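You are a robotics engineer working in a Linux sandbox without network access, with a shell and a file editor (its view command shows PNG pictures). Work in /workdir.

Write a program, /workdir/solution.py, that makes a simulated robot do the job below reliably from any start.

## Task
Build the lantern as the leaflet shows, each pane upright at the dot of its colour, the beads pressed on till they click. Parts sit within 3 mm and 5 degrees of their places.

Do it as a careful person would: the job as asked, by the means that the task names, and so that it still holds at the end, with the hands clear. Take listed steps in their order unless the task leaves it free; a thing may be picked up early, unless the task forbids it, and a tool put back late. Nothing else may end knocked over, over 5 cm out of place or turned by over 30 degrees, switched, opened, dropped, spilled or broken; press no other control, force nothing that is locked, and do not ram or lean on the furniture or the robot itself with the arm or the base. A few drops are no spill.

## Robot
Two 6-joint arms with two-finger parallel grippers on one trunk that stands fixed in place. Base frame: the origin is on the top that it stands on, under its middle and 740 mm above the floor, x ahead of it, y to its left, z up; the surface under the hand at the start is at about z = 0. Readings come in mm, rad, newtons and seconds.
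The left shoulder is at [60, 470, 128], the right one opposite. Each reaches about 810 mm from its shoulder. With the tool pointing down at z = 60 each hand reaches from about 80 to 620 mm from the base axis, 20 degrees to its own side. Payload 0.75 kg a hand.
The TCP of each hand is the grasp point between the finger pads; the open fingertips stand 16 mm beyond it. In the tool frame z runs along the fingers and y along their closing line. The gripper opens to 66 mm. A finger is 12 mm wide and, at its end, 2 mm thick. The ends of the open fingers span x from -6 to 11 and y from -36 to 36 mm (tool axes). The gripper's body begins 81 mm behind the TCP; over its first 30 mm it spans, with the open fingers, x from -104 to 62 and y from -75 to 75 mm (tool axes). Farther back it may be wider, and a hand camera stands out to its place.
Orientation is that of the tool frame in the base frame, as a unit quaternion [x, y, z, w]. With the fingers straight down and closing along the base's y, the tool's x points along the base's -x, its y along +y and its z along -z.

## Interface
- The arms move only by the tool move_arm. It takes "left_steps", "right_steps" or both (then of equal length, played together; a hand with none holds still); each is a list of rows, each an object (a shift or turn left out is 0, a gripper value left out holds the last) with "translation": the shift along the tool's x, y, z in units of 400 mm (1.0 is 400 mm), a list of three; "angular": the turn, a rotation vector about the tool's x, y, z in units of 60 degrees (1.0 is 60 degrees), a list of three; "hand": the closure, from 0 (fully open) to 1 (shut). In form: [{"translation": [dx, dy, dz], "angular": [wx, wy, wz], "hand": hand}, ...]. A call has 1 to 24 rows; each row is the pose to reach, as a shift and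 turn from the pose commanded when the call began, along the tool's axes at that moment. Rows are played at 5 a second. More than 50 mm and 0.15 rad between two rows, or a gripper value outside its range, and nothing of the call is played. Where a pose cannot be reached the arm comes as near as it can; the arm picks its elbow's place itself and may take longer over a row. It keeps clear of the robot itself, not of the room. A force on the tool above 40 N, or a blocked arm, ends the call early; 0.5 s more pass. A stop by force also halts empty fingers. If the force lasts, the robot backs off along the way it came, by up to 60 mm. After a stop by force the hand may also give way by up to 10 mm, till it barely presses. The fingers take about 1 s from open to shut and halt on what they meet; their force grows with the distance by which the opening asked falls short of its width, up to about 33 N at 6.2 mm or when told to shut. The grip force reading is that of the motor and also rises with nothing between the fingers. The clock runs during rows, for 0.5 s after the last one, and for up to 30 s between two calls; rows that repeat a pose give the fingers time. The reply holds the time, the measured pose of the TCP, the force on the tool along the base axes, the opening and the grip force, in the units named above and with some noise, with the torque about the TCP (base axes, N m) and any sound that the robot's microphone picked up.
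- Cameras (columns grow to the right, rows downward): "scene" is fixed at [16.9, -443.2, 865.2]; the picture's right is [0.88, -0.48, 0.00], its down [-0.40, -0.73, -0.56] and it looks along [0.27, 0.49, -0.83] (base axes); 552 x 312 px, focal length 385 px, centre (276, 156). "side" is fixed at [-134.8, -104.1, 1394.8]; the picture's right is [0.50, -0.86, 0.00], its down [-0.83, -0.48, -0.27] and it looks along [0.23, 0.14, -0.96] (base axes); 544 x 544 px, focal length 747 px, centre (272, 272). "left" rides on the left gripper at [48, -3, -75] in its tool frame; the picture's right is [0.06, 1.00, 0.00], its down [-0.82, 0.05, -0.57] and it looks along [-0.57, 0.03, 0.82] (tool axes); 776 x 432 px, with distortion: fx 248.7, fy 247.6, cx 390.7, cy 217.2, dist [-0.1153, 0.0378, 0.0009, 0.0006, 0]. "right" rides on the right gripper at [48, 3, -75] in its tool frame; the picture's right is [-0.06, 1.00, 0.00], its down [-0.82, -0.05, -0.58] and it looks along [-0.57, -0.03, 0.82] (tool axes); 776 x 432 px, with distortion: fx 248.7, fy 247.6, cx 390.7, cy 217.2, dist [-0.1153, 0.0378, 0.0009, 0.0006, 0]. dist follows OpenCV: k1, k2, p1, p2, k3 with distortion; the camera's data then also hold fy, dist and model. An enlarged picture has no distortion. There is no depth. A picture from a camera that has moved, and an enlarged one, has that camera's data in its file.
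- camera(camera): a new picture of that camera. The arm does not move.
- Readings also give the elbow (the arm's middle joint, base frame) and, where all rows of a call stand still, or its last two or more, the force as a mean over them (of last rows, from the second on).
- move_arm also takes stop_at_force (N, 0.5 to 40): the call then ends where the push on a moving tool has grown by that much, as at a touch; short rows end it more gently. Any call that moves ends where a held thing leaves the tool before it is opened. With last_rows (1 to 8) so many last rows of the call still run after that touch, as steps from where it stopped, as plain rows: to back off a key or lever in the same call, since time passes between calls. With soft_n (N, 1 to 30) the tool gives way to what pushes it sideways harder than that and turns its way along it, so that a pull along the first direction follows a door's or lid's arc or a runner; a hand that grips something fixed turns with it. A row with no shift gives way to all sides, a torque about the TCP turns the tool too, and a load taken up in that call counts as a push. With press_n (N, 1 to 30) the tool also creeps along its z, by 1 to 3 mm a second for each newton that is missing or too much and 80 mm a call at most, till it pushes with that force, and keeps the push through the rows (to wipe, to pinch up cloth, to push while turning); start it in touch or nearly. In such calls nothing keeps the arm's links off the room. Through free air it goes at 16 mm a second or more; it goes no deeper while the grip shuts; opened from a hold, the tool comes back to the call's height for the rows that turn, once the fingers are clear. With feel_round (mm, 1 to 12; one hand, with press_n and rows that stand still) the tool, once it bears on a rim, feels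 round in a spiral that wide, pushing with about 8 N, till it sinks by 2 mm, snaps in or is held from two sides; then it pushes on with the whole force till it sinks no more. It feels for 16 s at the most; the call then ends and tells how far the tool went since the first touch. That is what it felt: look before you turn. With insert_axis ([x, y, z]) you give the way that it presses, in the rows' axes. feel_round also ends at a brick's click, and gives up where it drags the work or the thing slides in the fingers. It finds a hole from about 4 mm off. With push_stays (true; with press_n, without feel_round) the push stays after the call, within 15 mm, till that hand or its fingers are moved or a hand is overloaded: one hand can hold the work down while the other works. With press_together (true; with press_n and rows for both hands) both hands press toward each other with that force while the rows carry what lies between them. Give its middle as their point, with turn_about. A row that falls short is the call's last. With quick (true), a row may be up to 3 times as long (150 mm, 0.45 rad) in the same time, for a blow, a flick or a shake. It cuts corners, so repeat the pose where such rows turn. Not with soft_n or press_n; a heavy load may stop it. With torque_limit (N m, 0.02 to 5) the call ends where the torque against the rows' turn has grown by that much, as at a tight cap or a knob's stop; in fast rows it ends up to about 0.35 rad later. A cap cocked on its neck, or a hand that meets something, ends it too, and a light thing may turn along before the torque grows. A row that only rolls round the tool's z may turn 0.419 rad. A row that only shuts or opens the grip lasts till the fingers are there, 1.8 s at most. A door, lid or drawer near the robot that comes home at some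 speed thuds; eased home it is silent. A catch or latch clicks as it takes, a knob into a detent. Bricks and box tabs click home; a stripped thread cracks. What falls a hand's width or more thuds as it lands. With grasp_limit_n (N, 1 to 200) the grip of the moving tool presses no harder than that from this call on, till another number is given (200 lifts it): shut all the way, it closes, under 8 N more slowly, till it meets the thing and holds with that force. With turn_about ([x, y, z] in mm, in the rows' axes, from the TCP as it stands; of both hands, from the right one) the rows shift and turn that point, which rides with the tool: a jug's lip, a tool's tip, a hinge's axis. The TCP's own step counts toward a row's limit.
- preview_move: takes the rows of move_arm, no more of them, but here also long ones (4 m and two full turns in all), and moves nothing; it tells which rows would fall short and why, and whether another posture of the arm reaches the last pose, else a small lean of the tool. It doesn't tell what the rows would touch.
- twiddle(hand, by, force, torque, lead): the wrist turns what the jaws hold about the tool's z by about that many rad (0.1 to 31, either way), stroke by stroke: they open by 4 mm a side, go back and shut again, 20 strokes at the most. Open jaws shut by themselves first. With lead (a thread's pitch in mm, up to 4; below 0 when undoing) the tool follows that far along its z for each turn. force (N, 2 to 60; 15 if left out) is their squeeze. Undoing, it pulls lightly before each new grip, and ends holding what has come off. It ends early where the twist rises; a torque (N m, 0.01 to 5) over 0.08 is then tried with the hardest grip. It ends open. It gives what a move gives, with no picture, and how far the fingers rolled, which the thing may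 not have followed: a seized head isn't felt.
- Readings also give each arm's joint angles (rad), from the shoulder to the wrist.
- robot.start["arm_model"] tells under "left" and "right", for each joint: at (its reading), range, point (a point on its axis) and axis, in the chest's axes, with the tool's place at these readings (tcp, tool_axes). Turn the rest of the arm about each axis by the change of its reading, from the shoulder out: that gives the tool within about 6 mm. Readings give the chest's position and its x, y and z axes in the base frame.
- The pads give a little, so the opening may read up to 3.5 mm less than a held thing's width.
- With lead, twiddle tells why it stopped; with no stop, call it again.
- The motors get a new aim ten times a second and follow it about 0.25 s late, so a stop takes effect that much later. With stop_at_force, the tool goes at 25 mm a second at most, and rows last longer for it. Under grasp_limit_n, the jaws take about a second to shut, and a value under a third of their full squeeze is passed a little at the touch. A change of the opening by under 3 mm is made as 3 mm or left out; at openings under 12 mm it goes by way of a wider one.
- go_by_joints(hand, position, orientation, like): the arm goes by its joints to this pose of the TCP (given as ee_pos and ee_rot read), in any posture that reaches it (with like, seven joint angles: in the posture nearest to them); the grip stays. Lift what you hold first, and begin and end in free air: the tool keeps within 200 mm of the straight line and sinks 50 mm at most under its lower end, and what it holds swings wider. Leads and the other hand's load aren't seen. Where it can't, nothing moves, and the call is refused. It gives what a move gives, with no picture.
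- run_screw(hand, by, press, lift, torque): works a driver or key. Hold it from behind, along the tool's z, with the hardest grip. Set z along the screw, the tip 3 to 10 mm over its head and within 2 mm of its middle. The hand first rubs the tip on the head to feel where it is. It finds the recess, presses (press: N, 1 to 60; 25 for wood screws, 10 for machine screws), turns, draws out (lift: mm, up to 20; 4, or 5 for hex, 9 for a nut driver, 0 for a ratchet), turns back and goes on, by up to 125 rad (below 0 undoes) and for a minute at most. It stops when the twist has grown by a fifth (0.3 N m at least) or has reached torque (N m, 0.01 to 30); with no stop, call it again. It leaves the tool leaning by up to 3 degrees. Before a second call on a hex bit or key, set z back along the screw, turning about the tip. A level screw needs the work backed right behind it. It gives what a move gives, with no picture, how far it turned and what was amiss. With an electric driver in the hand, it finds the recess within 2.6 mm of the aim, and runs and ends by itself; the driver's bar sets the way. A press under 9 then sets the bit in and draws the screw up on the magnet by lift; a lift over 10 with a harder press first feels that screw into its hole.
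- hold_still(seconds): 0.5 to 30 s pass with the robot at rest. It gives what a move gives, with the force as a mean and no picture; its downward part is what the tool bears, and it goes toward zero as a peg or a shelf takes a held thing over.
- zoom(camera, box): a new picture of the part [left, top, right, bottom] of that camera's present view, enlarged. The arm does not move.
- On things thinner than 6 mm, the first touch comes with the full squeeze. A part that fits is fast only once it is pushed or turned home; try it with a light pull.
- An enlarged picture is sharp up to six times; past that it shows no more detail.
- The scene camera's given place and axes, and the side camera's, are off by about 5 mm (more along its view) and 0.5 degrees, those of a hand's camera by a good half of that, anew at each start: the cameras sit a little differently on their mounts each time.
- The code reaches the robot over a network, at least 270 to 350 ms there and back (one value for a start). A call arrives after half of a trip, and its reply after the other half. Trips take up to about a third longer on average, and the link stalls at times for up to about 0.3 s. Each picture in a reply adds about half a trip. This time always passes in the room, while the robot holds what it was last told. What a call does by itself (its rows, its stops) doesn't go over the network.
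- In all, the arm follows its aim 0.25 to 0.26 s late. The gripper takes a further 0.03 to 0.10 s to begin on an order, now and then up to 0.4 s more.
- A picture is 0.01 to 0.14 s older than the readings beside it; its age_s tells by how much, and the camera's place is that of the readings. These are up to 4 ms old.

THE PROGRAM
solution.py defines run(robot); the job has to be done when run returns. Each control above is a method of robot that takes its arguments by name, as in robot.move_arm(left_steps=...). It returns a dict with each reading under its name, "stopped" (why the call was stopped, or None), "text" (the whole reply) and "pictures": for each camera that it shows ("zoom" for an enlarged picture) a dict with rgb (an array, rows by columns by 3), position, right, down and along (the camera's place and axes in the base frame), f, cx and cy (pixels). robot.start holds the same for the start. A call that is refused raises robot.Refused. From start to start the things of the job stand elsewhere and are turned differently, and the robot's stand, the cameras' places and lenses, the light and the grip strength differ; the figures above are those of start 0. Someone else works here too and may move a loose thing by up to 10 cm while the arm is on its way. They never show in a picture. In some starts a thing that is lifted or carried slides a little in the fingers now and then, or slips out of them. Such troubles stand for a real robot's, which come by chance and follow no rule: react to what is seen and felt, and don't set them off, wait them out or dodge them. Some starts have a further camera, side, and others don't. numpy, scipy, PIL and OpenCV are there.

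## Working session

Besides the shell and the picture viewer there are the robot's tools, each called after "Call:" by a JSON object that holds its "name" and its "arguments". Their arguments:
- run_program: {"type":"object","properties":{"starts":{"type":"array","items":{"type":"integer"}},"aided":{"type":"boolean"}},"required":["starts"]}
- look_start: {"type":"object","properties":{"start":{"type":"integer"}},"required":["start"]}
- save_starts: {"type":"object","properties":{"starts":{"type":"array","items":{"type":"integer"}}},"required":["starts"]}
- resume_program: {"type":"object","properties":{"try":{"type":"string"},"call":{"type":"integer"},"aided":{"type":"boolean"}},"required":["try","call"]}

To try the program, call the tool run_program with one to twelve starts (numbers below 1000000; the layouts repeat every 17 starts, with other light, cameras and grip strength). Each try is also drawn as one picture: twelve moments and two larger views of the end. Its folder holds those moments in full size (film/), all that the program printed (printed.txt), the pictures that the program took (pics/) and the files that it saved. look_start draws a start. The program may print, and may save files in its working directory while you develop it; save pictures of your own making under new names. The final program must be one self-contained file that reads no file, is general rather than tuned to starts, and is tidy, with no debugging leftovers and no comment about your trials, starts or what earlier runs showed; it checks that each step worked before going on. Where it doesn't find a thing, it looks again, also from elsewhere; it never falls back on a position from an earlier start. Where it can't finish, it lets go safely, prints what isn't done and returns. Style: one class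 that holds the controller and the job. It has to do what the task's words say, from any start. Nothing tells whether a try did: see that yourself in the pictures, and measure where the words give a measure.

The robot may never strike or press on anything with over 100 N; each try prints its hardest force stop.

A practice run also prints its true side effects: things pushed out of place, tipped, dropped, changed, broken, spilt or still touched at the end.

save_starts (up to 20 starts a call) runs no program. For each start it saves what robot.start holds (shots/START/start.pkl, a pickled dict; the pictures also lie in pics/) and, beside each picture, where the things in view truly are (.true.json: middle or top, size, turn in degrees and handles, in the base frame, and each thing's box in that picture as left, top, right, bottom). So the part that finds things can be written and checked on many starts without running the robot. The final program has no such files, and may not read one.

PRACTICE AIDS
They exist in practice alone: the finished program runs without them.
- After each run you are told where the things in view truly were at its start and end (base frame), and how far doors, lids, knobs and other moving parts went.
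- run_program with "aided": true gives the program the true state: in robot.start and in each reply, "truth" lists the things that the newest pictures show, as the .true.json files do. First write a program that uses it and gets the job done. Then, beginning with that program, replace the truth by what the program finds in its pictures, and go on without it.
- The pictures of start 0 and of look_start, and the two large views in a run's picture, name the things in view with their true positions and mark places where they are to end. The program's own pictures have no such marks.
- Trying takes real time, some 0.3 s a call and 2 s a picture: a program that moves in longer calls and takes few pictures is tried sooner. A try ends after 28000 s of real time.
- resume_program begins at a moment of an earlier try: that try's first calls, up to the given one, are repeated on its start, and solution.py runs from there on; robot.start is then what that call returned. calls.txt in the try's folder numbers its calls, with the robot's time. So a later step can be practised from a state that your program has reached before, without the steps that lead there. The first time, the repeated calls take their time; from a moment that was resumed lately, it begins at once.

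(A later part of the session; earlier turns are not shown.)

```bash
cd /workdir && sed -n 1,480p src/f_job.py
```

```text
from e_body import *
#<<<

# ---------------------------------------------------------------- the job

ROOM = 25.0         # kept round the arm and its load on the way
HOVER = 140.0       # the height of a part's foot when it is brought over the base
LIFT = 35.0         # how far a part goes straight up from the table
RELEASE = 14.0      # how far the fingers open to let a part go
FLAT = np.array([1, 1, 0, 0, 0, 1.0])                   # the play of a thing that stands on the table
FINEST = 3.5        # pixels to a mm, at most, in an enlarged picture
VIEW_PLAY = np.array([1.0] * 3 + [0.3 * DEG] * 3)
PANE_PLAY = np.array([1.5, 1.5, 0, 0, 1.5 * DEG, 0])    # in its slot of the block
LYING = shift(z=12) @ turn(Y, QUARTER) @ shift(z=-45)   # a post on its side
STOCK = {"leaflet": 1, "block": 1, "roof": 1, "post": 4, "light": 1, "bead": 4}
# The share of a part's outline that must be found for the part to count as seen.
LEAST = {"light": 0.45, "post": 0.5, "pane": 0.5, "roof": 0.5, "bead": 0.25}
# The widths of the searches that are made for a part at each degree of doubt about where it is.
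SEARCHES = {0.25: (0.5,), 1: (1, 0.4), 5: (3, 1, 0.4)}
# How high above its seat a part's foot comes free of what it slides on or into.
ENTRY = {"light": 5.0, "post": ROD_TIP - DECK, "pane": POST_TOP - DECK,
         "roof": ROD_TIP - POST_TOP, "bead": ROD_TIP - ROOF_TOP}
# How hard, in N, a part may be pushed before it has entered its seat.
TOUCH = {"light": 0, "post": 5, "pane": 5, "roof": 5, "bead": 10}
# How far above its seat a part may be let go.
LOOSE = {"light": 2.7, "post": 8.0, "pane": 8.0, "roof": 4.0, "bead": 4.0}


def play_of(length, angle):
    return np.array([length] * 3 + [angle * DEG] * 3)


def new_thing(kind, form, local, parent=None):
    return SimpleNamespace(kind=kind, hold=kind, shape=form, local=local, parent=parent, rest=np.eye(4),
                           colour=None, seated=False, likeness=1.0, misses=0)


def corners(thing, tools=None):
    boxes = thing.shape.boxes
    return apply(pose_of(thing, tools), skin([(boxes[:, 0].min(axis=0), boxes[:, 1].max(axis=0))], 999))


class Lantern:
    """Drives both arms, keeps track of the parts and puts them together."""

    def __init__(self, robot):
        self.robot, self.reply = robot, robot.start
        self.lenses = {name: robot.start["pictures"][name] for name in HANDS + ("scene",)}
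        self.balance = {name: table_grey(lens) for name, lens in self.lenses.items()}
        self.nominal = {hand: nominal_arm(robot.start, hand) for hand in HANDS}
        for hand, arm in self.nominal.items():
            arm.camera = inv(self.reading(hand)) @ camera_pose(self.lenses[hand])
        self.arms = {hand: corrected_arm(self.nominal[hand], 0 * ERROR_PLAY) for hand in HANDS}
        self.drives = {hand: SimpleNamespace() for hand in HANDS}
        for hand in HANDS:
            self.lose_aim(hand)
        self.fixtures = np.vstack([MAST] + [FOOT + (*arm.root[:2, 3], 0) for arm in self.nominal.values()])
        self.fixture_cloud = skin(self.fixtures, 14)
        self.floor = 260.0      # nothing goes lower till the table has been looked over
        self.scene, self.base, self.dots, self.table, self.eases = [], None, {}, None, {}
        self.snaps, self.troubles = 0, (RuntimeError, robot.Refused)
        self.barred = {hand: [] for hand in HANDS}
        self.rng = np.random.default_rng(0)

    # ------------------------------------------------------------ readings

    def call(self, control, **arguments):
        """Uses one of the robot's controls, and counts the beads that are heard to snap on or pop off."""
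        reply = getattr(self.robot, control)(**arguments)
        heard = " ".join(re.findall("heard:.*", reply["text"]))
        self.snaps += len(re.findall("snap|click", heard)) - heard.count("pop")
        return reply

    def reading(self, hand):
        pose = shift(*self.reply[hand + "_ee_pos"])
        pose[:3, :3] = Rotation.from_quat(self.reply[hand + "_ee_rot"]).as_matrix()
        return pose

    def angles(self, hand):
        return arm_angles(self.nominal[hand], self.reading(hand)) + self.arms[hand].offsets

    def tool(self, hand):
        return tool_pose(self.arms[hand], self.angles(hand))

    def tools(self):
        return {hand: self.tool(hand) for hand in HANDS}

    def gap(self, hand):
        return self.reply[hand + "_finger_gap"]

    def load(self, hand):
        return next((thing for thing in self.scene if thing.parent == hand), None)

    # ------------------------------------------------------------ moving

    def lose_aim(self, hand):
        """Goes on from the reading, where the pose that the robot aims at isn't known."""
        vars(self.drives[hand]).update(aim=self.reading(hand), goal=self.angles(hand), lead=-sag(self.angles(hand)),
                                       slack=np.zeros(6), known=False)

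    def correct(self, hand, by):
        """Takes an arm's angles to be by so much larger than they were thought to be."""
        self.arms[hand].offsets = self.arms[hand].offsets + by
        self.drives[hand].goal = self.drives[hand].goal + by

    def renew_aim(self, hand):
        """Gives the robot a known pose to aim at."""
        drive = self.drives[hand]
        angles = self.angles(hand)
        pose = tool_pose(self.nominal[hand], angles + sag(angles) - self.arms[hand].offsets)
        try:
            self.reply = self.call("go_by_joints", hand=hand, position=pose[:3, 3].tolist(),
                                   orientation=Rotation.from_matrix(pose[:3, :3]).as_quat().tolist(),
                                   like=self.reply[hand + "_joint angles"])
        except self.robot.Refused:
            return
        self.lose_aim(hand)
        if not self.reply["stopped"]:
            drive.aim, drive.known, drive.lead = pose, True, np.zeros(6)

    def play(self, hand, path, gap=None, push=0.0):
        """Sends an arm through these angles, each a little ahead for friction, and by push. Returns
        whether it went all the way."""
        drive, aims = self.drives[hand], [self.drives[hand].aim]
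        if not np.isfinite(path).all():
            raise RuntimeError("a pose is out of reach")
        for angles in path:
            drive.slack = np.clip(drive.slack + 6 * (angles - drive.goal), -FRICTION, FRICTION)
            drive.goal = angles
            ahead = angles + sag(angles) + drive.lead + drive.slack + push
            aims.extend(between(aims[-1], tool_pose(self.nominal[hand], ahead - self.arms[hand].offsets), 48, 340))
        closure = {} if gap is None else {"hand": 1 - gap / OPEN}
        for first in range(1, len(aims), 24):
            moves = [untwist(inv(drive.aim) @ aim) for aim in aims[first:first + 24]]
            rows = [{"translation": (move[:3] / 400).tolist(), "angular": (move[3:] / (60 * DEG)).tolist(), **closure}
                    for move in moves]
            self.reply = self.call("move_arm", **{hand + "_steps": rows})
            drive.aim = aims[first + len(rows) - 1]
            if "out of reach" in self.reply["text"]:
                self.barred[hand].append(drive.goal)
            if "out of reach" in self.reply["text"] or self.reply["stopped"]:
                self.lose_aim(hand)
                return False
        return True

    def set_gap(self, hand, gap):
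        self.play(hand, [self.drives[hand].goal] * 2, gap)

    def slide(self, hand, pose, step=8.0, push=0.0):
        """Moves the tool in a straight line, by so many mm a row."""
        arm = self.arms[hand]
        poses = between(tool_pose(arm, self.drives[hand].goal), pose, step)
        path = arm_angles(arm, np.concatenate([poses, poses[-1:]]))
        if np.abs(np.diff(np.vstack([self.drives[hand].goal, path]), axis=0)).max() > 0.5:
            raise RuntimeError("the wrist is at its end")
        return self.play(hand, path, push=push)

    def make_up(self, hand, pose, share=0.8):
        """Makes up, in later moves, for a share of what the tool is short of a pose. Returns that."""
        drive, short = self.drives[hand], np.clip(arm_angles(self.arms[hand], pose) - self.angles(hand), -0.02, 0.02)
        drive.lead = np.clip(drive.lead + share * np.nan_to_num(short), -0.04, 0.04)
        return short

    def settle(self, hand, pose, within, tries):
        """Moves the tool to a pose nearby, and makes up for what it falls short till the pads are
        within so many mm. Returns whether nothing held it back."""
        drive, going = self.drives[hand], self.slide(hand, pose)
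        for fade in 0.8 ** np.arange(tries):
            if not going or np.abs(apply(self.tool(hand) - pose, (0, 0, PAD))).max() < within:
                break
            drive.slack = np.clip(drive.slack + 4 * self.make_up(hand, pose, 0.7 * fade) * fade, -FRICTION, FRICTION)
            going = self.play(hand, [drive.goal] * 2)
        return going and np.abs(apply(self.tool(hand) - pose, (0, 0, PAD))).max() < within + 3

    def travel(self, hand, goal, gap=None):
        """Takes an arm to a posture by a free way."""
        drive = self.drives[hand]
        if not np.isfinite(goal).all():
            raise RuntimeError("a pose is out of reach")
        self.correct(hand, self.arms[hand].usual - self.arms[hand].offsets)
        if not drive.known and self.clearance(hand, self.angles(hand)[None])[0] > 12:
            self.renew_aim(hand)
        for stop in self.route(hand, goal):
            drive.lead = drive.lead * (not drive.known)
            speed = 0.75 if self.load(hand) else 1.0
            poses = tool_pose(self.arms[hand], np.linspace(drive.goal, stop, 9))
            steps = np.array([untwist(move) for move in inv(poses[:-1]) @ poses[1:]])
            shifted, turned = np.linalg.norm(steps.reshape(-1, 2, 3), axis=2).max(axis=0)
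            count = int(8 * max(shifted / 36, turned / 0.11) / speed) + 1
            parts = np.r_[np.arange(1, count + 1) / count, 1][:, None]
            if not self.play(hand, drive.goal + parts * (stop - drive.goal), gap):
                raise RuntimeError(f"the {hand} arm was stopped on its way")
            if span(self.angles(hand), stop) > 30:
                self.lose_aim(hand)
                self.barred[hand].append(stop)
                raise RuntimeError(f"the {hand} arm didn't get where it was sent")

    def park(self, hand):
        x, y = self.arms[hand].root[:2, 3]
        goal = arm_angles(self.arms[hand], shift(x + 230, y, 350) @ turn(Y, np.pi))
        if span(self.angles(hand), goal) > 30:
            self.travel(hand, goal)

    # ------------------------------------------------------------ keeping clear

    def arm_points(self, hand, angles, gap=None):
        """Points over an arm and its gripper: as it is, with its load, or empty and open by gap."""
        frames, load = arm_frames(self.arms[hand], angles), self.load(hand)
        parts = list(zip(frames, link_points(round(self.gap(hand) if gap is None else gap))))
        if load and gap is None:
            parts.append((frames[2] @ load.local, load.shape.cloud))
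        return np.concatenate([apply(pose, points) for pose, points in parts], axis=-2)

    def obstacles(self, hand, ignore=None, other_arm=True):
        """Search trees of the things and of the other arm, each with the extra room that it needs."""
        things = [t for t in self.scene if t.parent not in HANDS and t is not ignore]
        clouds = [(np.vstack([self.fixture_cloud] + [apply(pose_of(t), t.shape.cloud) for t in things]), 0.0)]
        if other_arm:
            clouds.append((self.arm_points(OTHER[hand], self.angles(OTHER[hand])), 25.0))
        return [(cKDTree(cloud), extra) for cloud, extra in clouds]

    def clearance(self, hand, angles, gap=None, obstacles=None):
        """How near an arm comes to anything in each of these postures, up to a little over ROOM."""
        points, back = self.arm_points(hand, angles, gap), inv(tool_pose(self.arms[hand], angles))
        links = sum(len(part) for part in link_points(0)[:2])
        room = np.minimum(points[:, links:, 2].min(axis=1) - self.floor, ROOM + 10)
        for tree, extra in obstacles or self.obstacles(hand):
            distances, numbers = tree.query(points, distance_upper_bound=ROOM + 10 + extra)
            nearest = np.take_along_axis(numbers, np.argpartition(distances, 50)[:, :50], axis=1) % tree.n
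            inner = box_distance(apply(back, tree.data[nearest]), gripper_boxes(self.gap(hand) if gap is None else gap))
            room = np.minimum(room, np.minimum(distances.min(axis=1), inner) - extra)
        return room

    def allowed(self, hand, angles, spare):
        """Which postures have this much comfort and lie away from those that the arm has failed at."""
        fine = comfort(self.arms[hand], angles) > spare
        for barred in self.barred[hand]:
            fine &= span(angles, barred) > 45
        return fine

    def route(self, hand, goal, room=ROOM):
        """The stops of a short way to a posture that leaves this much room, or else a little less."""
        arm, obstacles = self.arms[hand], self.obstacles(hand)
        ends = np.array([self.drives[hand].goal, goal])
        at_ends = self.clearance(hand, ends, obstacles=obstacles)

        def free(a, b):
            way = np.linspace(a, b, int(span(a, b) / 22) + 3)[1:-1]
            need = np.minimum((at_ends - 2 + room / 200 * span(way[:, None], ends)).min(axis=1), room)
            return all(np.all(self.clearance(hand, way[i::3], obstacles=obstacles) > need[i::3])
                       for i in range(min(3, len(way))))

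        if free(*ends):
            return ends[1:]
        poses = tool_pose(arm, ends)
        near = [arm_angles(arm, moved) for far in (60, 130, 220)
                for moved in (shift(z=far) @ poses, poses @ shift(z=-far))]
        near += [ends + (0, rise, 0, 0, 0, 0) for rise in (0.15, 0.3, 0.5)]
        mixed = ends[0] + self.rng.uniform(0, 1, (60, 6)) * (ends[1] - ends[0])
        mixed += self.rng.normal((0, 0.35, 0, 0, 0, 0), 0.25, (60, 6))
        stops = np.vstack(near + [mixed])
        stops = stops[self.allowed(hand, stops, 0)]
        stops = np.vstack([ends, stops[self.clearance(hand, stops, obstacles=obstacles) > room]])
        lengths, tried = span(stops[:, None], stops) + 120, set()
        lengths[0, 1] = lengths[1, 0] = np.inf
        for _ in range(150):
            before, way = dijkstra(lengths, indices=1, return_predecessors=True)[1], [0]
            while way[-1] not in (1, -9999):
                way.append(before[way[-1]])
            if way[-1] != 1:
                break
            for leg in zip(way, way[1:]):
                if leg not in tried and not free(*stops[list(leg)]):
                    lengths[leg] = lengths[leg[::-1]] = np.inf
                    break
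                tried.add(leg)
            else:
                return stops[way[1:]]
        if room > 10:
            return self.route(hand, goal, 0.6 * room)
        self.barred[hand].append(goal)
        raise RuntimeError(f"the {hand} arm finds no free way")

    # ------------------------------------------------------------ looking

    def snap(self, camera, points=None):
        """An enlarged picture round these points, or of the whole view, with the arms' readings."""
        lens = self.lenses[camera]
        size = np.array(lens["rgb"].shape[1::-1])
        low, high = 0 * size, size
        if points is not None:
            pose = self.tool(camera) @ self.arms[camera].camera if camera in HANDS else camera_pose(lens)
            eye = SimpleNamespace(pose=pose, focal=lens["f"], centre=(lens["cx"], lens["cy"]))
            pixels = project(eye, points).clip(0, size)
            least = max(1 / 6, lens["f"] / FINEST / np.linalg.norm(points.mean(axis=0) - pose[:3, 3]))
            half = size * np.clip(np.max((np.ptp(pixels, axis=0) * 1.1 + 8) / size), min(least, 1), 1) / 2
            middle = np.clip((pixels.min(axis=0) + pixels.max(axis=0)) / 2, half, size - half)
            low, high = middle - half, middle + half
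        part = np.r_[low, high].clip(0, np.tile(size, 2))
        picture = self.call("zoom", camera=camera, box=part.tolist())["pictures"]["zoom"]
        read = {hand: self.reading(hand) for hand in HANDS}
        if camera in HANDS:
            read[camera] = camera_pose(picture) @ inv(self.nominal[camera].camera)
        return SimpleNamespace(camera=camera, picture=picture, gaps={hand: self.gap(hand) for hand in HANDS},
                               angles={hand: arm_angles(self.nominal[hand], read[hand]) for hand in HANDS})

    def view(self, shot):
        """A picture placed by what is now known of the arms."""
        view = make_view(shot.picture, self.balance[shot.camera], shot.camera)
        view.robot = [(np.eye(4), self.fixtures)]
        for hand, arm in self.arms.items():
            solids = arm_solids(arm, shot.angles[hand] + arm.offsets, shot.gaps[hand])
            view.tools[hand] = solids[2][0]
            if hand == shot.camera:
                view.pose, solids = view.tools[hand] @ arm.camera, [(view.tools[hand], solids[2][1][:-1])]
            view.robot += solids
        return view

    def look(self, camera, points=None):
        return self.view(self.snap(camera, points))

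    def viewpoints(self, hand, points, elevations, distances, rolls=(-70, -35, 0, 35, 70), aside=22, ignore=None):
        """Postures from which a hand's camera looks at some points, with the directions of sight
        and the share of the points that nothing hides."""
        arm, middle = self.arms[hand], points.mean(axis=0)
        grid = np.meshgrid(np.arange(0, 360, 15) * DEG, np.array(elevations) * DEG, distances)
        bearing, elevation, distance = map(np.ravel, grid)
        eyes = shift(*middle) @ turn(Z, bearing) @ turn(Y, QUARTER + elevation) @ shift(z=-distance)
        poses = eyes[:, None] @ turn(Z, np.array(rolls) * DEG) @ turn(Y, aside * DEG) @ shift(*-arm.camera[:3, 3])
        angles = arm_angles(arm, poses)
        fine = self.allowed(hand, angles, 0.1) & (poses[..., 2, 3] > self.floor + ROOM) & (poses[..., 0, 3] > 0)
        tools, other = self.tools(), OTHER[hand]
        solids = [(np.eye(4), self.fixtures)] + arm_solids(self.arms[other], self.angles(other), self.gap(other))
        solids += [(pose_of(t, tools), t.shape.boxes) for t in self.scene if t is not ignore]
        shown = np.zeros(len(eyes))
        for i in np.flatnonzero(fine.any(axis=1)):
            shown[i] = 1 - np.any([hidden(points, eyes[i, :3, 3], *solid, own=True) for solid in solids], axis=0).mean()
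        rows = np.nonzero(fine)[0]
        return angles[fine], eyes[rows, :3, 2], shown[rows]

    def best_free(self, hand, angles, merits):
        """The number of the best of these postures that is free."""
        obstacles = self.obstacles(hand)
        order = np.argsort(span(angles, self.angles(hand)) / 5000 - merits)
        for first in range(0, len(order), 20):
            few = order[first:first + 20]
            few = few[self.clearance(hand, angles[few], obstacles=obstacles) > ROOM]
            if len(few):
                return few[0]
        raise RuntimeError(f"the {hand} camera finds no place to look from")

    def go_best(self, hand, angles, merits, tries=3):
        """Takes an arm to the best of these postures that it can get to, and returns that."""
        best = angles[self.best_free(hand, angles, merits)]
        try:
            self.travel(hand, best, None if self.load(hand) else OPEN)
        except RuntimeError:
            if tries == 1 or self.reply["stopped"]:
                raise
            return self.go_best(hand, angles, merits - 9 * (span(angles, best) < 120), tries - 1)
        return best

    def locate(self, thing, views, play, least=0.3):
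        """Fits a thing to some views. If it isn't there, it stays as it was and False is returned."""
        before, scene = thing.local, [t for t in self.scene if t is not thing] + [thing]
        gain, shares = fit(views, loose(thing, play), scene, (1, 0.33))
        if len(views) > 1:
            shares = refine(views, [loose(thing, play / 3)] + [loose(view, VIEW_PLAY) for view in views], scene)
        share, count = shares[id(thing)]
        if gain < 0.2 or share < least or count < 15:
            thing.local = before
        return thing.local is not before

    # ------------------------------------------------------------ getting to know the table

    def look_over(self, hand, wide=0.0):
        """Pictures of a hand's side of the table from high above."""
        side, shots = np.sign(self.arms[hand].root[1, 3]), []
        for x, y in ((400, 420), (145, 220), (380, 30)):
            points = oblong(60, 60, 0, np.array([x, side * y]) + self.rng.uniform(-wide, wide, 2))
            angles, sights, shown = self.viewpoints(hand, points, (50, 65, 80), (470, 540), range(-180, 180, 30), 12)
            with contextlib.suppress(RuntimeError):
                self.go_best(hand, angles, shown - sights[:, 2] + self.rng.uniform(0, wide / 300, len(shown)))
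            shots.append(self.snap(hand))
        self.park(hand)
        return shots

    def find_base(self, shots):
        """The base's rough pose, from the picture that shows it best."""
        found = []
        for view in map(self.view, shots):
            base = new_thing("base", base_shape(), next(likely_places([view], base_shape(), {}, [])))
            gain, shares = fit([view], loose(base, FLAT * play_of(10, 7)), [base], (1, 0.4))
            share, count = shares[id(base)]
            found.append((gain * share * min(count, 100), base))
        return max(found, key=lambda pair: pair[0])[1]

    def look_at_base(self, hand, shots):
        """Close pictures of the base from several sides. Two of the whole view are added to shots."""
        points = corners(self.base)
        angles, _, shown = self.viewpoints(hand, points, (30, 42, 55, 70, 82), (300, 360, 430, 520), ignore=self.base)
        far = np.linalg.norm(tool_pose(self.arms[hand], angles)[:, :3, 3] - points.mean(axis=0), axis=1)
        visited, close = [self.angles(hand)], []
        for count in range(8):
            novelty = np.linalg.norm((angles[:, None] - visited) * (2, 1.5, 1.5, 1, 1, 0.5), axis=2).min(axis=1)
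            visited.append(self.go_best(hand, angles, np.minimum(novelty, 1.5) + 3 * shown - far / 500))
            close.append(self.snap(hand, points + 0.35 * (points - points.mean(axis=0))))
            if count % 4 == 0:
                shots.append(self.snap(hand))
        self.park(hand)
        return close

    def sight_base(self, shot, play):
        """A picture's view, moved within a play till it shows the base where that stands; or None."""
        view, scene = self.view(shot), [self.base]
        view.robot = []
        for scale in (1, np.array([1, 1, 1, 0.3, 0.3, 0.5])):
            seek([view], loose(view, play * scale), scene, things=scene)
        return view if refine([view], [loose(view, play_of(12, 6))], scene, scene)[id(self.base)][0] > 0.55 else None

    def adopt(self, errors):
        for hand in HANDS:
            self.drives[hand].goal = self.drives[hand].goal + errors[hand][:6] - self.arms[hand].offsets
            self.arms[hand] = corrected_arm(self.nominal[hand], errors[hand])

    def calibrate(self, close):
        """Finds out from close pictures of the base how it and the arms truly stand, and the colours
        of its dots. Returns whether that worked."""
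        for play, limit in ((play_of(8, 3.2), 30), (play_of(4, 1), 1.5), (play_of(2, 0.5), 1.5)):
            pairs = [(shot, view) for shot in close if (view := self.sight_base(shot, play))]
            if min(sum(shot.camera == hand for shot, _ in pairs) for hand in HANDS) < 4:
                self.adopt(dict.fromkeys(HANDS, 0 * ERROR_PLAY))
                return False
            dots = apply(self.base.local, circle(DOT_OUT, DECK, count=4))
            sightings = [(shot.camera, shot.angles[shot.camera], inv(view.pose) @ self.base.local)
                         for shot, view in pairs]
            errors, self.base.local, misses = solve_errors(self.nominal, sightings, self.base.local)
            self.adopt(errors)
            strays = [id(shot) for (shot, _), miss in zip(pairs, misses) if miss > limit]
            close = [shot for shot in close if id(shot) not in strays]
        colours = np.array([sum(sample(colour_map(view, colour), project(view, dots)[None])[0] for _, view in pairs)
                            for colour in PANE_COLOURS])
        sides = max(itertools.permutations(range(4)), key=lambda order: colours[range(4), order].sum())
        self.dots = dict(zip(PANE_COLOURS, sides))
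        return True

    def try_out(self, kind, pose, views):
        """A thing fitted to the views from a rough pose, with how much it looks like its kind."""
        thing = new_thing(kind, SHAPES[kind](), pose)
        play = FLAT * play_of(4 + thing.shape.boxes[0, 1, 0] / 20, 8 if thing.shape.symmetry < 24 else 0)
        gain, shares = fit(views, loose(thing, play), self.scene + [thing], (1, 0.5))
        share, points = shares[id(thing)]
        thing.likeness = gain * share * points / (points + 40)
        return thing

    def find(self, kind, count, views, known):
        """Adds to the scene what looks like this kind of thing, till that many clearly do."""
        found = []
        for pose in itertools.islice(likely_places(views, SHAPES[kind](), known, self.scene), 2 * count + 3):
            starts = [pose @ turn(Z, angle * DEG) for angle in ((0, 30, 60) if kind == "post" else (0,))]
            thing = max((self.try_out(kind, start, views) for start in starts), key=lambda t: t.likeness)
            apart = min(np.linalg.norm((pose_of(t) - thing.local)[:2, 3]) for t in self.scene if t.parent not in HANDS)
            if thing.likeness > 0.08 and apart > 17:
                self.scene.append(thing)
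                found.append(thing)
            if sum(t.likeness > 0.22 for t in found) >= count:
                break
        return found

    def find_fallen(self, views, known):
        """Adds the posts that clearly lie on their sides, each with that end as its top which is
        easier to take. Returns how many there are."""
        grips = grip_poses("post")[0]
        for count, pose in enumerate(likely_places(views, fallen_post_shape(), known, self.scene)):
            post = self.try_out("post", pose @ LYING, views)
            if post.likeness < 0.25:
                return count
            ends = [post.local, post.local @ shift(z=90) @ turn(X, np.pi)]
            costs = [min(self.table_costs(hand, post, end, grips).min() for hand in HANDS) for end in ends]
            post.rest, post.local = LYING, ends[np.argmin(costs)]
```

```bash
cd /workdir && sed -n 481,830p src/f_job.py
```

```text
            self.scene.append(post)

    def find_panes(self, block, colours, views):
        """Adds the panes of these colours that stand in the block."""
        fits = {}
        for colour, slot in itertools.product(colours, SLOTS):
            pane = new_thing("pane", pane_shape(colour), shift(slot, 0, 6) @ turn(Z, QUARTER), block)
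            pane.colour, pane.likeness = colour, seek(views, loose(pane, PANE_PLAY), [block, pane])
            fits[colour, slot] = pane
        choices = [[fits[pair] for pair in zip(colours, slots)]
                   for slots in itertools.permutations(SLOTS, len(colours))]
        best = max(choices, key=lambda panes: sum(pane.likeness for pane in panes))
        self.scene += [pane for pane in best if pane.likeness > 0.12]

    def take_stock(self, views):
        """Finds what stands on the table. Returns whether all parts are there."""
        self.scene = [t for t in self.scene if rides_on(t, self.base) or t.parent in HANDS]
        taken, known = [t.colour or t.kind for t in self.scene], {}
        for kind, count in STOCK.items():
            count -= taken.count(kind)
            if count > 0 and kind == "post":
                count -= self.find_fallen(views, known)
            if count > 0:
                found = self.find(kind, count, views, known)
                if kind == "block" and found:
                    colours = [colour for colour in PANE_COLOURS if colour not in taken]
                    self.find_panes(max(found, key=lambda t: t.likeness), colours, views)
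        names = [t.colour or t.kind for t in self.scene]
        return all(names.count(name) >= STOCK.get(name, 1) for name in PANE_COLOURS + ("roof", "post", "light", "bead"))

    def follow_base(self, views):
        """Finds the base again, with what is on it, wherever it has got to."""
        base, built = self.base, [t for t in self.scene if rides_on(t, self.base)]
        signs = [(weight / (2 if t.kind == "post" else 1), colour, apply(inv(base.local) @ pose_of(t), points))
                 for t in built for weight, colour, points in t.shape.signs if weight > 0 or t.kind in ("base", "roof")]
        places = likely_places(views, SimpleNamespace(signs=signs, symmetry=4, boxes=base.shape.boxes), {}, [])
        before, found = base.local, []
        for base.local in [before] + list(itertools.islice(places, 3)):
            found.append((fit(views, loose(base, FLAT * play_of(8, 6)), built, (1, 0.35))[0], base.local))
        poses = max(found, key=lambda pair: pair[0])[1] @ turn(Z, np.arange(4) * QUARTER)
        dots = circle(DOT_OUT, DECK, count=4)
        merits = [0.1 * np.trace(inv(before) @ pose)
                  + sum(sample(colour_map(view, colour), project(view, apply(pose, dots[[side]]))[None]).item() / 255
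                        for view in views for colour, side in self.dots.items()) for pose in poses]
        base.local = poses[np.argmax(merits)]

    def look_round(self, wide):
        """Pictures of the whole table."""
        for hand in HANDS:
            self.park(hand)
        return [self.snap("scene")] + [shot for hand in HANDS for shot in self.look_over(hand, wide)]

    def settle_views(self, shots):
        """The views of some pictures. The fixed camera's is the first, and is set right by the base."""
        views = [self.view(shot) for shot in shots]
        seek(views[:1], loose(views[0], play_of(6, 0.5)), self.scene, things=[self.base])
        return views

    def look_again(self):
        """Finds everything anew, from other places each time, till no part is missing."""
        shots = []
        for wide in (30, 70, 110):
            shots = self.look_round(wide) + shots[1:7]
            self.follow_base([self.view(shot) for shot in shots[1:]])
            if self.take_stock(self.settle_views(shots)):
                return

    def survey(self):
        """Gets to know the arms and the table."""
        for hand in HANDS:
            self.play(hand, np.linspace(self.angles(hand), self.angles(hand) + (0, 0.3, 0, 0, 0, 0), 8))
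        for wide in (0, 60, 120):
            shots = self.look_round(wide)
            self.base = self.find_base(shots)
            self.scene = [self.base]
            if self.calibrate([shot for hand in HANDS for shot in self.look_at_base(hand, shots)]):
                break
        else:
            raise RuntimeError("the base wasn't seen well enough")
        if not self.take_stock(self.settle_views(shots)):
            self.look_again()
        self.floor = 0.0
        self.table = np.float32([pose_of(t)[:2, 3] for t in self.scene if t.likeness > 0.22]
                                + [arm.root[:2, 3] for arm in self.arms.values()])

    # ------------------------------------------------------------ choosing grips

    def hold_costs(self, hand, thing, pose, grips, rise, gap, wanted=True):
        """What it costs a hand to hold a thing at a pose, for each way round and each grip. It is
        infinite where the hand can't move in along its fingers or carry the thing up by rise. A
        single grip is one that is made already, and needs less to spare."""
        tools = pose @ ways_round(thing.kind)[:, None] @ grips
        angles = arm_angles(self.arms[hand], np.stack([tools, tools @ shift(z=-BACK), shift(z=rise) @ tools]))
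        spare, margin = comfort(self.arms[hand], angles).min(axis=0), 1.0 if len(grips) > 1 else 0.1
        smooth = np.abs(angles - angles[0]).max(axis=(0, 3)) < 1
        fine = self.allowed(hand, angles, 0.04 * margin).all(axis=0) & smooth & wanted
        costs = np.full(fine.shape, np.inf)
        if fine.any():
            obstacles = self.obstacles(hand, thing, other_arm=False)
            room = np.min([self.clearance(hand, stage[fine], gap, obstacles) for stage in angles[:2]], axis=0)
            strain = 0.12 / np.maximum(spare[fine], 0.04) + np.abs(angles[0, fine, 3]) / 4
            costs[fine] = np.where(room > 2 * margin, (7 / np.maximum(room, 3)) ** 2 + strain, np.inf)
        return costs

    def seat_costs(self, hand, thing, seat, grips, wanted=True):
        """The costs of holding a thing at its seat, and of the other hand being too near to watch."""
        pose = shift(z=LOOSE[thing.kind] * (0.5 if len(grips) > 1 else 1)) @ self.base.local @ seat
        cramped = np.linalg.norm((self.base.local - self.arms[OTHER[hand]].root)[:2, 3]) < 330
        gap = GRIPS[thing.hold].width + RELEASE
        return 14 * cramped + self.hold_costs(hand, thing, pose, grips, HOVER - pose[2, 3], gap, wanted)

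    def rise(self, thing):
        """How far a thing must go straight up to come free."""
        return HOVER - thing.local[2, 3] if thing.parent is self.base else LIFT

    def table_costs(self, hand, thing, pose, grips, wanted=True):
        return self.hold_costs(hand, thing, pose, grips, self.rise(thing), GRIPS[thing.hold].opening, wanted)

    def free_spots(self, thing):
        """Poses on the table with room for a thing, those that suit both arms best first."""
        spots = np.array(list(itertools.product(range(60, 460, 20), range(-300, 301, 20))), float)
        spots = spots[[cv2.pointPolygonTest(cv2.convexHull(self.table), spot, False) >= 0 for spot in spots]]
        cloud = self.obstacles(HANDS[0], thing, other_arm=False)[0][0].data
        radius = np.linalg.norm(apply(thing.rest, thing.shape.cloud)[:, :2], axis=1).max()
        room = cKDTree(cloud[cloud[:, 2] < 150, :2]).query(spots)[0] - radius
        angles = range(0, 360, 60) if thing.rest[Z, Z] < 0.5 else (0, 25, -25) if thing.shape.symmetry < 24 else (0,)
        far = np.max([np.linalg.norm(spots - arm.root[:2, 3], axis=1) for arm in self.arms.values()], axis=0)
        merits = np.where(room > 14, np.minimum(room, 70) - far / 2.5, -np.inf)
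        while np.isfinite(merits.max()):
            spot = spots[merits.argmax()]
            merits[np.linalg.norm(spots - spot, axis=1) < 45] = -np.inf
            yield from shift(*spot) @ turn(Z, np.array(angles) * DEG) @ thing.rest

    def relays(self, hand, thing, grips, costs, ends):
        """Ways to go on by setting a thing down, for either hand to take it anew."""
        new_grips = grip_poses(thing.hold)[0]
        for spot in itertools.islice(self.free_spots(thing), 24):
            put = costs + self.table_costs(hand, thing, spot, grips, np.isfinite(costs)).min(axis=0)
            if np.isfinite(put.min()):
                on = min((self.table_costs(taker, thing, spot, new_grips, np.isfinite(end)) + end).min()
                         for taker, end in ends.items())
                if np.isfinite(on):
                    yield SimpleNamespace(cost=put.min() + on + 6, grip=put.argmin(), spot=spot, taking=None)

    def handovers(self, hand, thing, grips, costs, ends):
        """Ways to go on by passing a pane to the other hand in the air, to and fro if need be."""
        taker, gap, spots, takings = OTHER[hand], GRIPS["pane"].opening, passing_spots(), pane_takings()
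        self.eases = self.eases or {h: np.array([passing_ease(self.arms[h], t) for t in takings]) for h in HANDS}
        meet = {h: (self.eases[h][:len(takings) // 2] > 0.1) @ (self.eases[OTHER[h]] > 0.1).T for h in HANDS}
        later = {h: np.where(meet[h], 10 + usual_passing_costs(), np.inf) for h in HANDS}
        for _ in range(4):
            ends = {h: np.minimum(ends[h], (later[h] + np.tile(ends[OTHER[h]], 2)).min(axis=1)) for h in HANDS}
        if len(grips) == 1:
            passes, eases = passing_costs(grips), [passing_ease(self.arms[hand], grips[0])]
        else:
            passes, eases = later[hand] - 10, self.eases[hand]
        sums = costs[:, None] + passes + np.tile(ends[taker], 2)
        for pair in np.argsort(sums, axis=None)[:np.isfinite(sums).sum()]:
            give, take = np.unravel_index(pair, sums.shape)
            ease = np.minimum(eases[give], self.eases[taker][take])
            for i in np.argsort(-ease)[:min(6, np.sum(ease > 0.04))]:
                angles = {h: grip_angles(self.arms[h], spots[i], grip)
                          for h, grip in ((hand, grips[give]), (taker, takings[take]))}
                room = min(self.clearance(h, a, gap, self.obstacles(h, thing, other_arm=False)).min()
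                           for h, a in angles.items())
                if room > ROOM and all(self.allowed(h, a, 0).all() for h, a in angles.items()):
                    cost = sums[give, take] + 0.3 / ease[i]
                    yield SimpleNamespace(cost=cost, grip=give, spot=spots[i], taking=takings[take])
                    break

    def way_on(self, hand, thing, grips, costs, seat):
        """Which of these grips, at these costs so far, gets a thing to its seat best. The answer
        holds the spot where the thing changes grip on its way, if it must."""
        direct = costs + self.seat_costs(hand, thing, seat, grips, np.isfinite(costs)).min(axis=0)
        ways = [SimpleNamespace(cost=direct.min() + 30 * (thing.misses > 1), grip=direct.argmin(), spot=None)]
        if ways[0].cost > 12 and np.isfinite(costs.min()):
            new_grips, extras = grip_poses(thing.hold)
            ends = {taker: extras + self.seat_costs(taker, thing, seat, new_grips).min(axis=0) for taker in HANDS}
            changes = self.handovers if thing.kind == "pane" else self.relays
            ways += itertools.islice(changes(hand, thing, grips, costs, ends), 4)
        return min(ways, key=lambda way: way.cost)

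    def choose(self, things, seat):
        """The thing, the hand and the grip to begin with."""
        grips, extras = grip_poses(things[0].hold)
        ends = {hand: self.seat_costs(hand, things[0], seat, grips).min(axis=0) for hand in HANDS}
        starts = [(thing, hand, extras + self.table_costs(hand, thing, pose_of(thing), grips))
                  for thing in things for hand in HANDS]
        starts.sort(key=lambda start: min((start[2] + ends[start[1]]).min(), start[2].min() + 12))
        for thing, hand, costs in starts:
            way = self.way_on(hand, thing, grips, costs.min(axis=0), seat)
            if np.isfinite(way.cost):
                return thing, hand, ways_round(thing.kind)[costs[:, way.grip].argmin()] @ grips[way.grip]
        if things[0].hold == "light":
            things[0].hold = "flame"
            return self.choose(things[:1], seat)
        raise RuntimeError(f"no hand can bring a {things[0].kind} to its place")

    def steps(self):
        """What goes where on the base, in the leaflet's order."""
        rods = np.array(CORNERS) * PITCH
        steps = [("light", None, shift(z=DECK))] + [("post", None, shift(*rod, DECK)) for rod in rods]
        steps += [("pane", colour, turn(Z, self.dots[colour] * QUARTER) @ shift(PITCH, 0, DECK) @ turn(Z, QUARTER))
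                  for colour in PANE_COLOURS]
        steps += [("roof", None, shift(z=POST_TOP))] + [("bead", None, shift(*rod, ROOF_TOP)) for rod in rods]
        return [SimpleNamespace(kind=kind, colour=colour, seat=seat, thing=None, hand=None)
                for kind, colour, seat in steps]

    # ------------------------------------------------------------ taking and setting down

    def go_to(self, hand, pose, gap=None):
        self.travel(hand, arm_angles(self.arms[hand], pose), gap)

    def holds(self, hand, thing):
        return -4.5 < self.gap(hand) - GRIPS[thing.hold].width < 3 and self.gap(hand) > 0.6

    def close_on(self, hand, thing, grip):
        """Moves in along the fingers and shuts them on a thing."""
        pose = pose_of(thing, self.tools())
        there = self.settle(hand, pose @ grip @ shift(z=-28), 2.5, 4) and self.settle(hand, pose @ grip, 1.2, 6)
        if there:
            self.set_gap(hand, 0)
        if not (there and self.holds(hand, thing)):
            self.set_gap(hand, GRIPS[thing.hold].opening)
            self.slide(hand, self.tool(hand) @ shift(z=-BACK))
            raise RuntimeError(f"the fingers missed the {thing.kind}")
        thing.parent, thing.local, thing.misses = hand, inv(self.tool(hand)) @ pose, 0
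        thing.local[1, 3] = 0.0
        thing.gripped = thing.local

    def take(self, hand, thing, grip):
        """Picks a thing up from the table, the block or the base."""
        self.park(OTHER[hand])
        self.set_gap(hand, GRIPS[thing.hold].opening)
        self.go_to(hand, pose_of(thing) @ grip @ shift(z=-BACK))
        stand, rise = thing.parent or thing, self.rise(thing)
        views = [self.look(hand, np.vstack([corners(stand), corners(thing)]) + self.rng.normal(0, 8, (16, 3)))]
        if stand is self.base:
            found = self.measure(thing, views, (1, 5))
        else:
            stand.local = shift(z=-corners(stand)[:, 2].min()) @ stand.local
            found = self.locate(stand, views, np.array([3, 3, 0.6, 0, 0, 5 * DEG * (stand.shape.symmetry < 24)]))
            found |= stand is not thing and self.locate(thing, views, PANE_PLAY * (1, 0.3, 0, 0, 1, 0))
        if not found:
            raise RuntimeError(f"the {thing.kind} isn't where it was")
        self.close_on(hand, thing, grip)
        self.slide(hand, shift(z=rise) @ self.tool(hand))

    def let_go(self, hand, parent):
        """Opens the fingers a little and draws them back. The load then rides on parent."""
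        thing, tool = self.load(hand), self.tool(hand)
        thing.local = (inv(pose_of(parent)) if parent else np.eye(4)) @ tool @ thing.local
        thing.parent = parent
        self.set_gap(hand, GRIPS[thing.hold].width + RELEASE)
        self.slide(hand, tool @ shift(z=-BACK))

    def watch(self, hand, thing, points, along=None):
        """Views of a thing and of these points: from a hand's own camera, and from the other hand's
        in two directions. That one then stays, looking along a line if one is given."""
        watcher, outer = OTHER[hand], corners(thing, self.tools())
        shown = np.vstack([points, outer] + [outer + part * (outer.mean(axis=0) - outer) for part in (0.35, 0.65)])
        angles, sights, share = self.viewpoints(watcher, shown, (20, 30, 42), (260, 340, 430, 520), range(-60, 61, 30))
        if len(angles) < 40 or thing.misses > 2:
            angles, sights, share = self.viewpoints(watcher, shown, (20, 32, 44, 56), (200, 260, 340, 460),
                                                    range(-160, 180, 40))
        far = np.linalg.norm(tool_pose(self.arms[watcher], angles)[:, :3, 3] - shown.mean(axis=0), axis=1)
        merits, level = 3 * share - far / 1500 + self.rng.uniform(0, 0.4 * thing.misses, len(far)), unit(sights[:, :2])
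        crossing = 1.2 * np.abs(level[:, None, 0] * level[:, 1] - level[:, None, 1] * level[:, 0])
        crossing -= sights @ sights.T > np.cos(12 * DEG)
        if along is None:
            extras = 0.7 * (merits + crossing).max(axis=1, initial=0)
        else:
            extras = 1.5 * np.minimum(np.abs(level @ along[:2]), 0.93)
        self.go_best(watcher, angles, merits + crossing[self.best_free(watcher, angles, merits + extras)])
        views = [self.look(watcher, shown)]
        self.go_best(watcher, angles, merits + extras)
        return views + [self.look(watcher, shown), self.look(hand, shown)]

    def fit_part(self, thing, views, doubt):
        """Fits a part, the hand that holds it and the base to some views. The more doubt, the farther
        the part may be from where it was put or gripped. Changes nothing, but returns the share of
        the part's outline that was found, the poses of all things and what the arm's angles are off."""
        hand, scene, before = thing.parent, self.scene, [t.local for t in self.scene]
        views = [SimpleNamespace(**{**vars(view), "tools": dict(view.tools)}) for view in views]
        own = [view for view in views if view.camera == hand]
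        base, part, wrists = loose(self.base, FLAT * play_of(2, 1.5)), loose(thing, play_of(2, 1.5) * doubt), []
        eyes = [loose(view, VIEW_PLAY) for view in views if view.camera != hand]
        if own:
            arm = self.arms[hand]
            angles = arm_angles(arm, own[0].tools[hand])
            usual, now = tool_pose(arm, np.array([angles + arm.usual - arm.offsets, angles])) @ shift(z=-WRIST)
            wrists = [loose(hand, play_of(1, 0.5), inv(usual) @ now)]
            play = np.r_[2.5, 1, 2.5, np.array([1.5, 3, 1.5]) * DEG * (0.3 if thing.kind == "bead" else 1)]
            part = loose(thing, play * np.minimum(doubt, (5, 1.5, 5, 2.5, 5, 2.5)), thing.local @ inv(thing.gripped))
        for width in SEARCHES[doubt]:
            seek(views, base, scene, width)
            for eye in eyes:
                seek([eye.subject], eye, scene, width, [self.base])
            for wrist in wrists:
                seek(own, part, scene, width / doubt)
                seek(views, wrist, scene, width, [self.base, thing])
            seek(views, part, scene, width / doubt)
        posts = [loose(t, np.eye(6)[5] * 2 * DEG, shift(*-t.local[:3, 3]) @ t.local)
                 for t in scene if t.seated and t.kind == "post" and t is not thing]
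        shares = refine(views, [part, base] + eyes + wrists + posts, scene, firm=0.25)
        built = np.array([shares[id(t)] for t in scene if rides_on(t, self.base)])
        found = SimpleNamespace(share=shares[id(thing)][0] * (built[:, 0] @ built[:, 1] > 0.4 * built[:, 1].sum()),
                                poses=[t.local for t in scene], doubt=doubt,
                                off=arm_angles(arm, own[0].tools[hand]) - angles if own else None)
        for other, local in zip(scene, before):
            other.local = local
        return found

    def measure(self, thing, views, doubts):
        """Finds a part and the base in some views, with growing doubt till the part is seen well.
        Returns whether they were found."""
        best, least = None, LEAST[thing.kind]
        for doubt in doubts:
            found = self.fit_part(thing, views, doubt)
            if found.share > (best.share + 0.12 if best else least):
                best = found
            if best and best.share > least + 0.2:
                break
        if not best:
            return False
        for other, local in zip(self.scene, best.poses):
            other.local = local
        if best.off is not None:
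            self.correct(thing.parent, best.off)
            thing.gripped = thing.local if best.doubt >= 1 else thing.gripped
        return True

    def marks(self):
        """Points that show where the base is."""
        return apply(self.base.local, np.vstack([oblong(PITCH, PITCH, ROD_TIP), oblong(50, 50, DECK)]))

    def mouth(self, seat, thing):
        """Points round the place where a part enters its seat."""
        return apply(self.base.local @ seat, oblong(*thing.shape.boxes[0, 1, :2], ENTRY[thing.kind] + 2))

    def line_up(self, hand, seat):
        """Brings a hand's load over its seat and measures both. Returns the seat, turned as suits."""
        thing = self.load(hand)
        grip = inv(thing.local)
        seat = seat @ ways_round(thing.kind)[self.seat_costs(hand, thing, seat, grip[None])[:, 0].argmin()]
        hover = shift(z=HOVER - seat[2, 3]) @ self.base.local @ seat @ grip
        if not span(arm_angles(self.arms[hand], hover), self.angles(hand)) < 30:
            self.park(OTHER[hand])
            self.go_to(hand, hover)
        along = (self.base.local @ seat)[:3, 0] if thing.kind == "pane" else None
```

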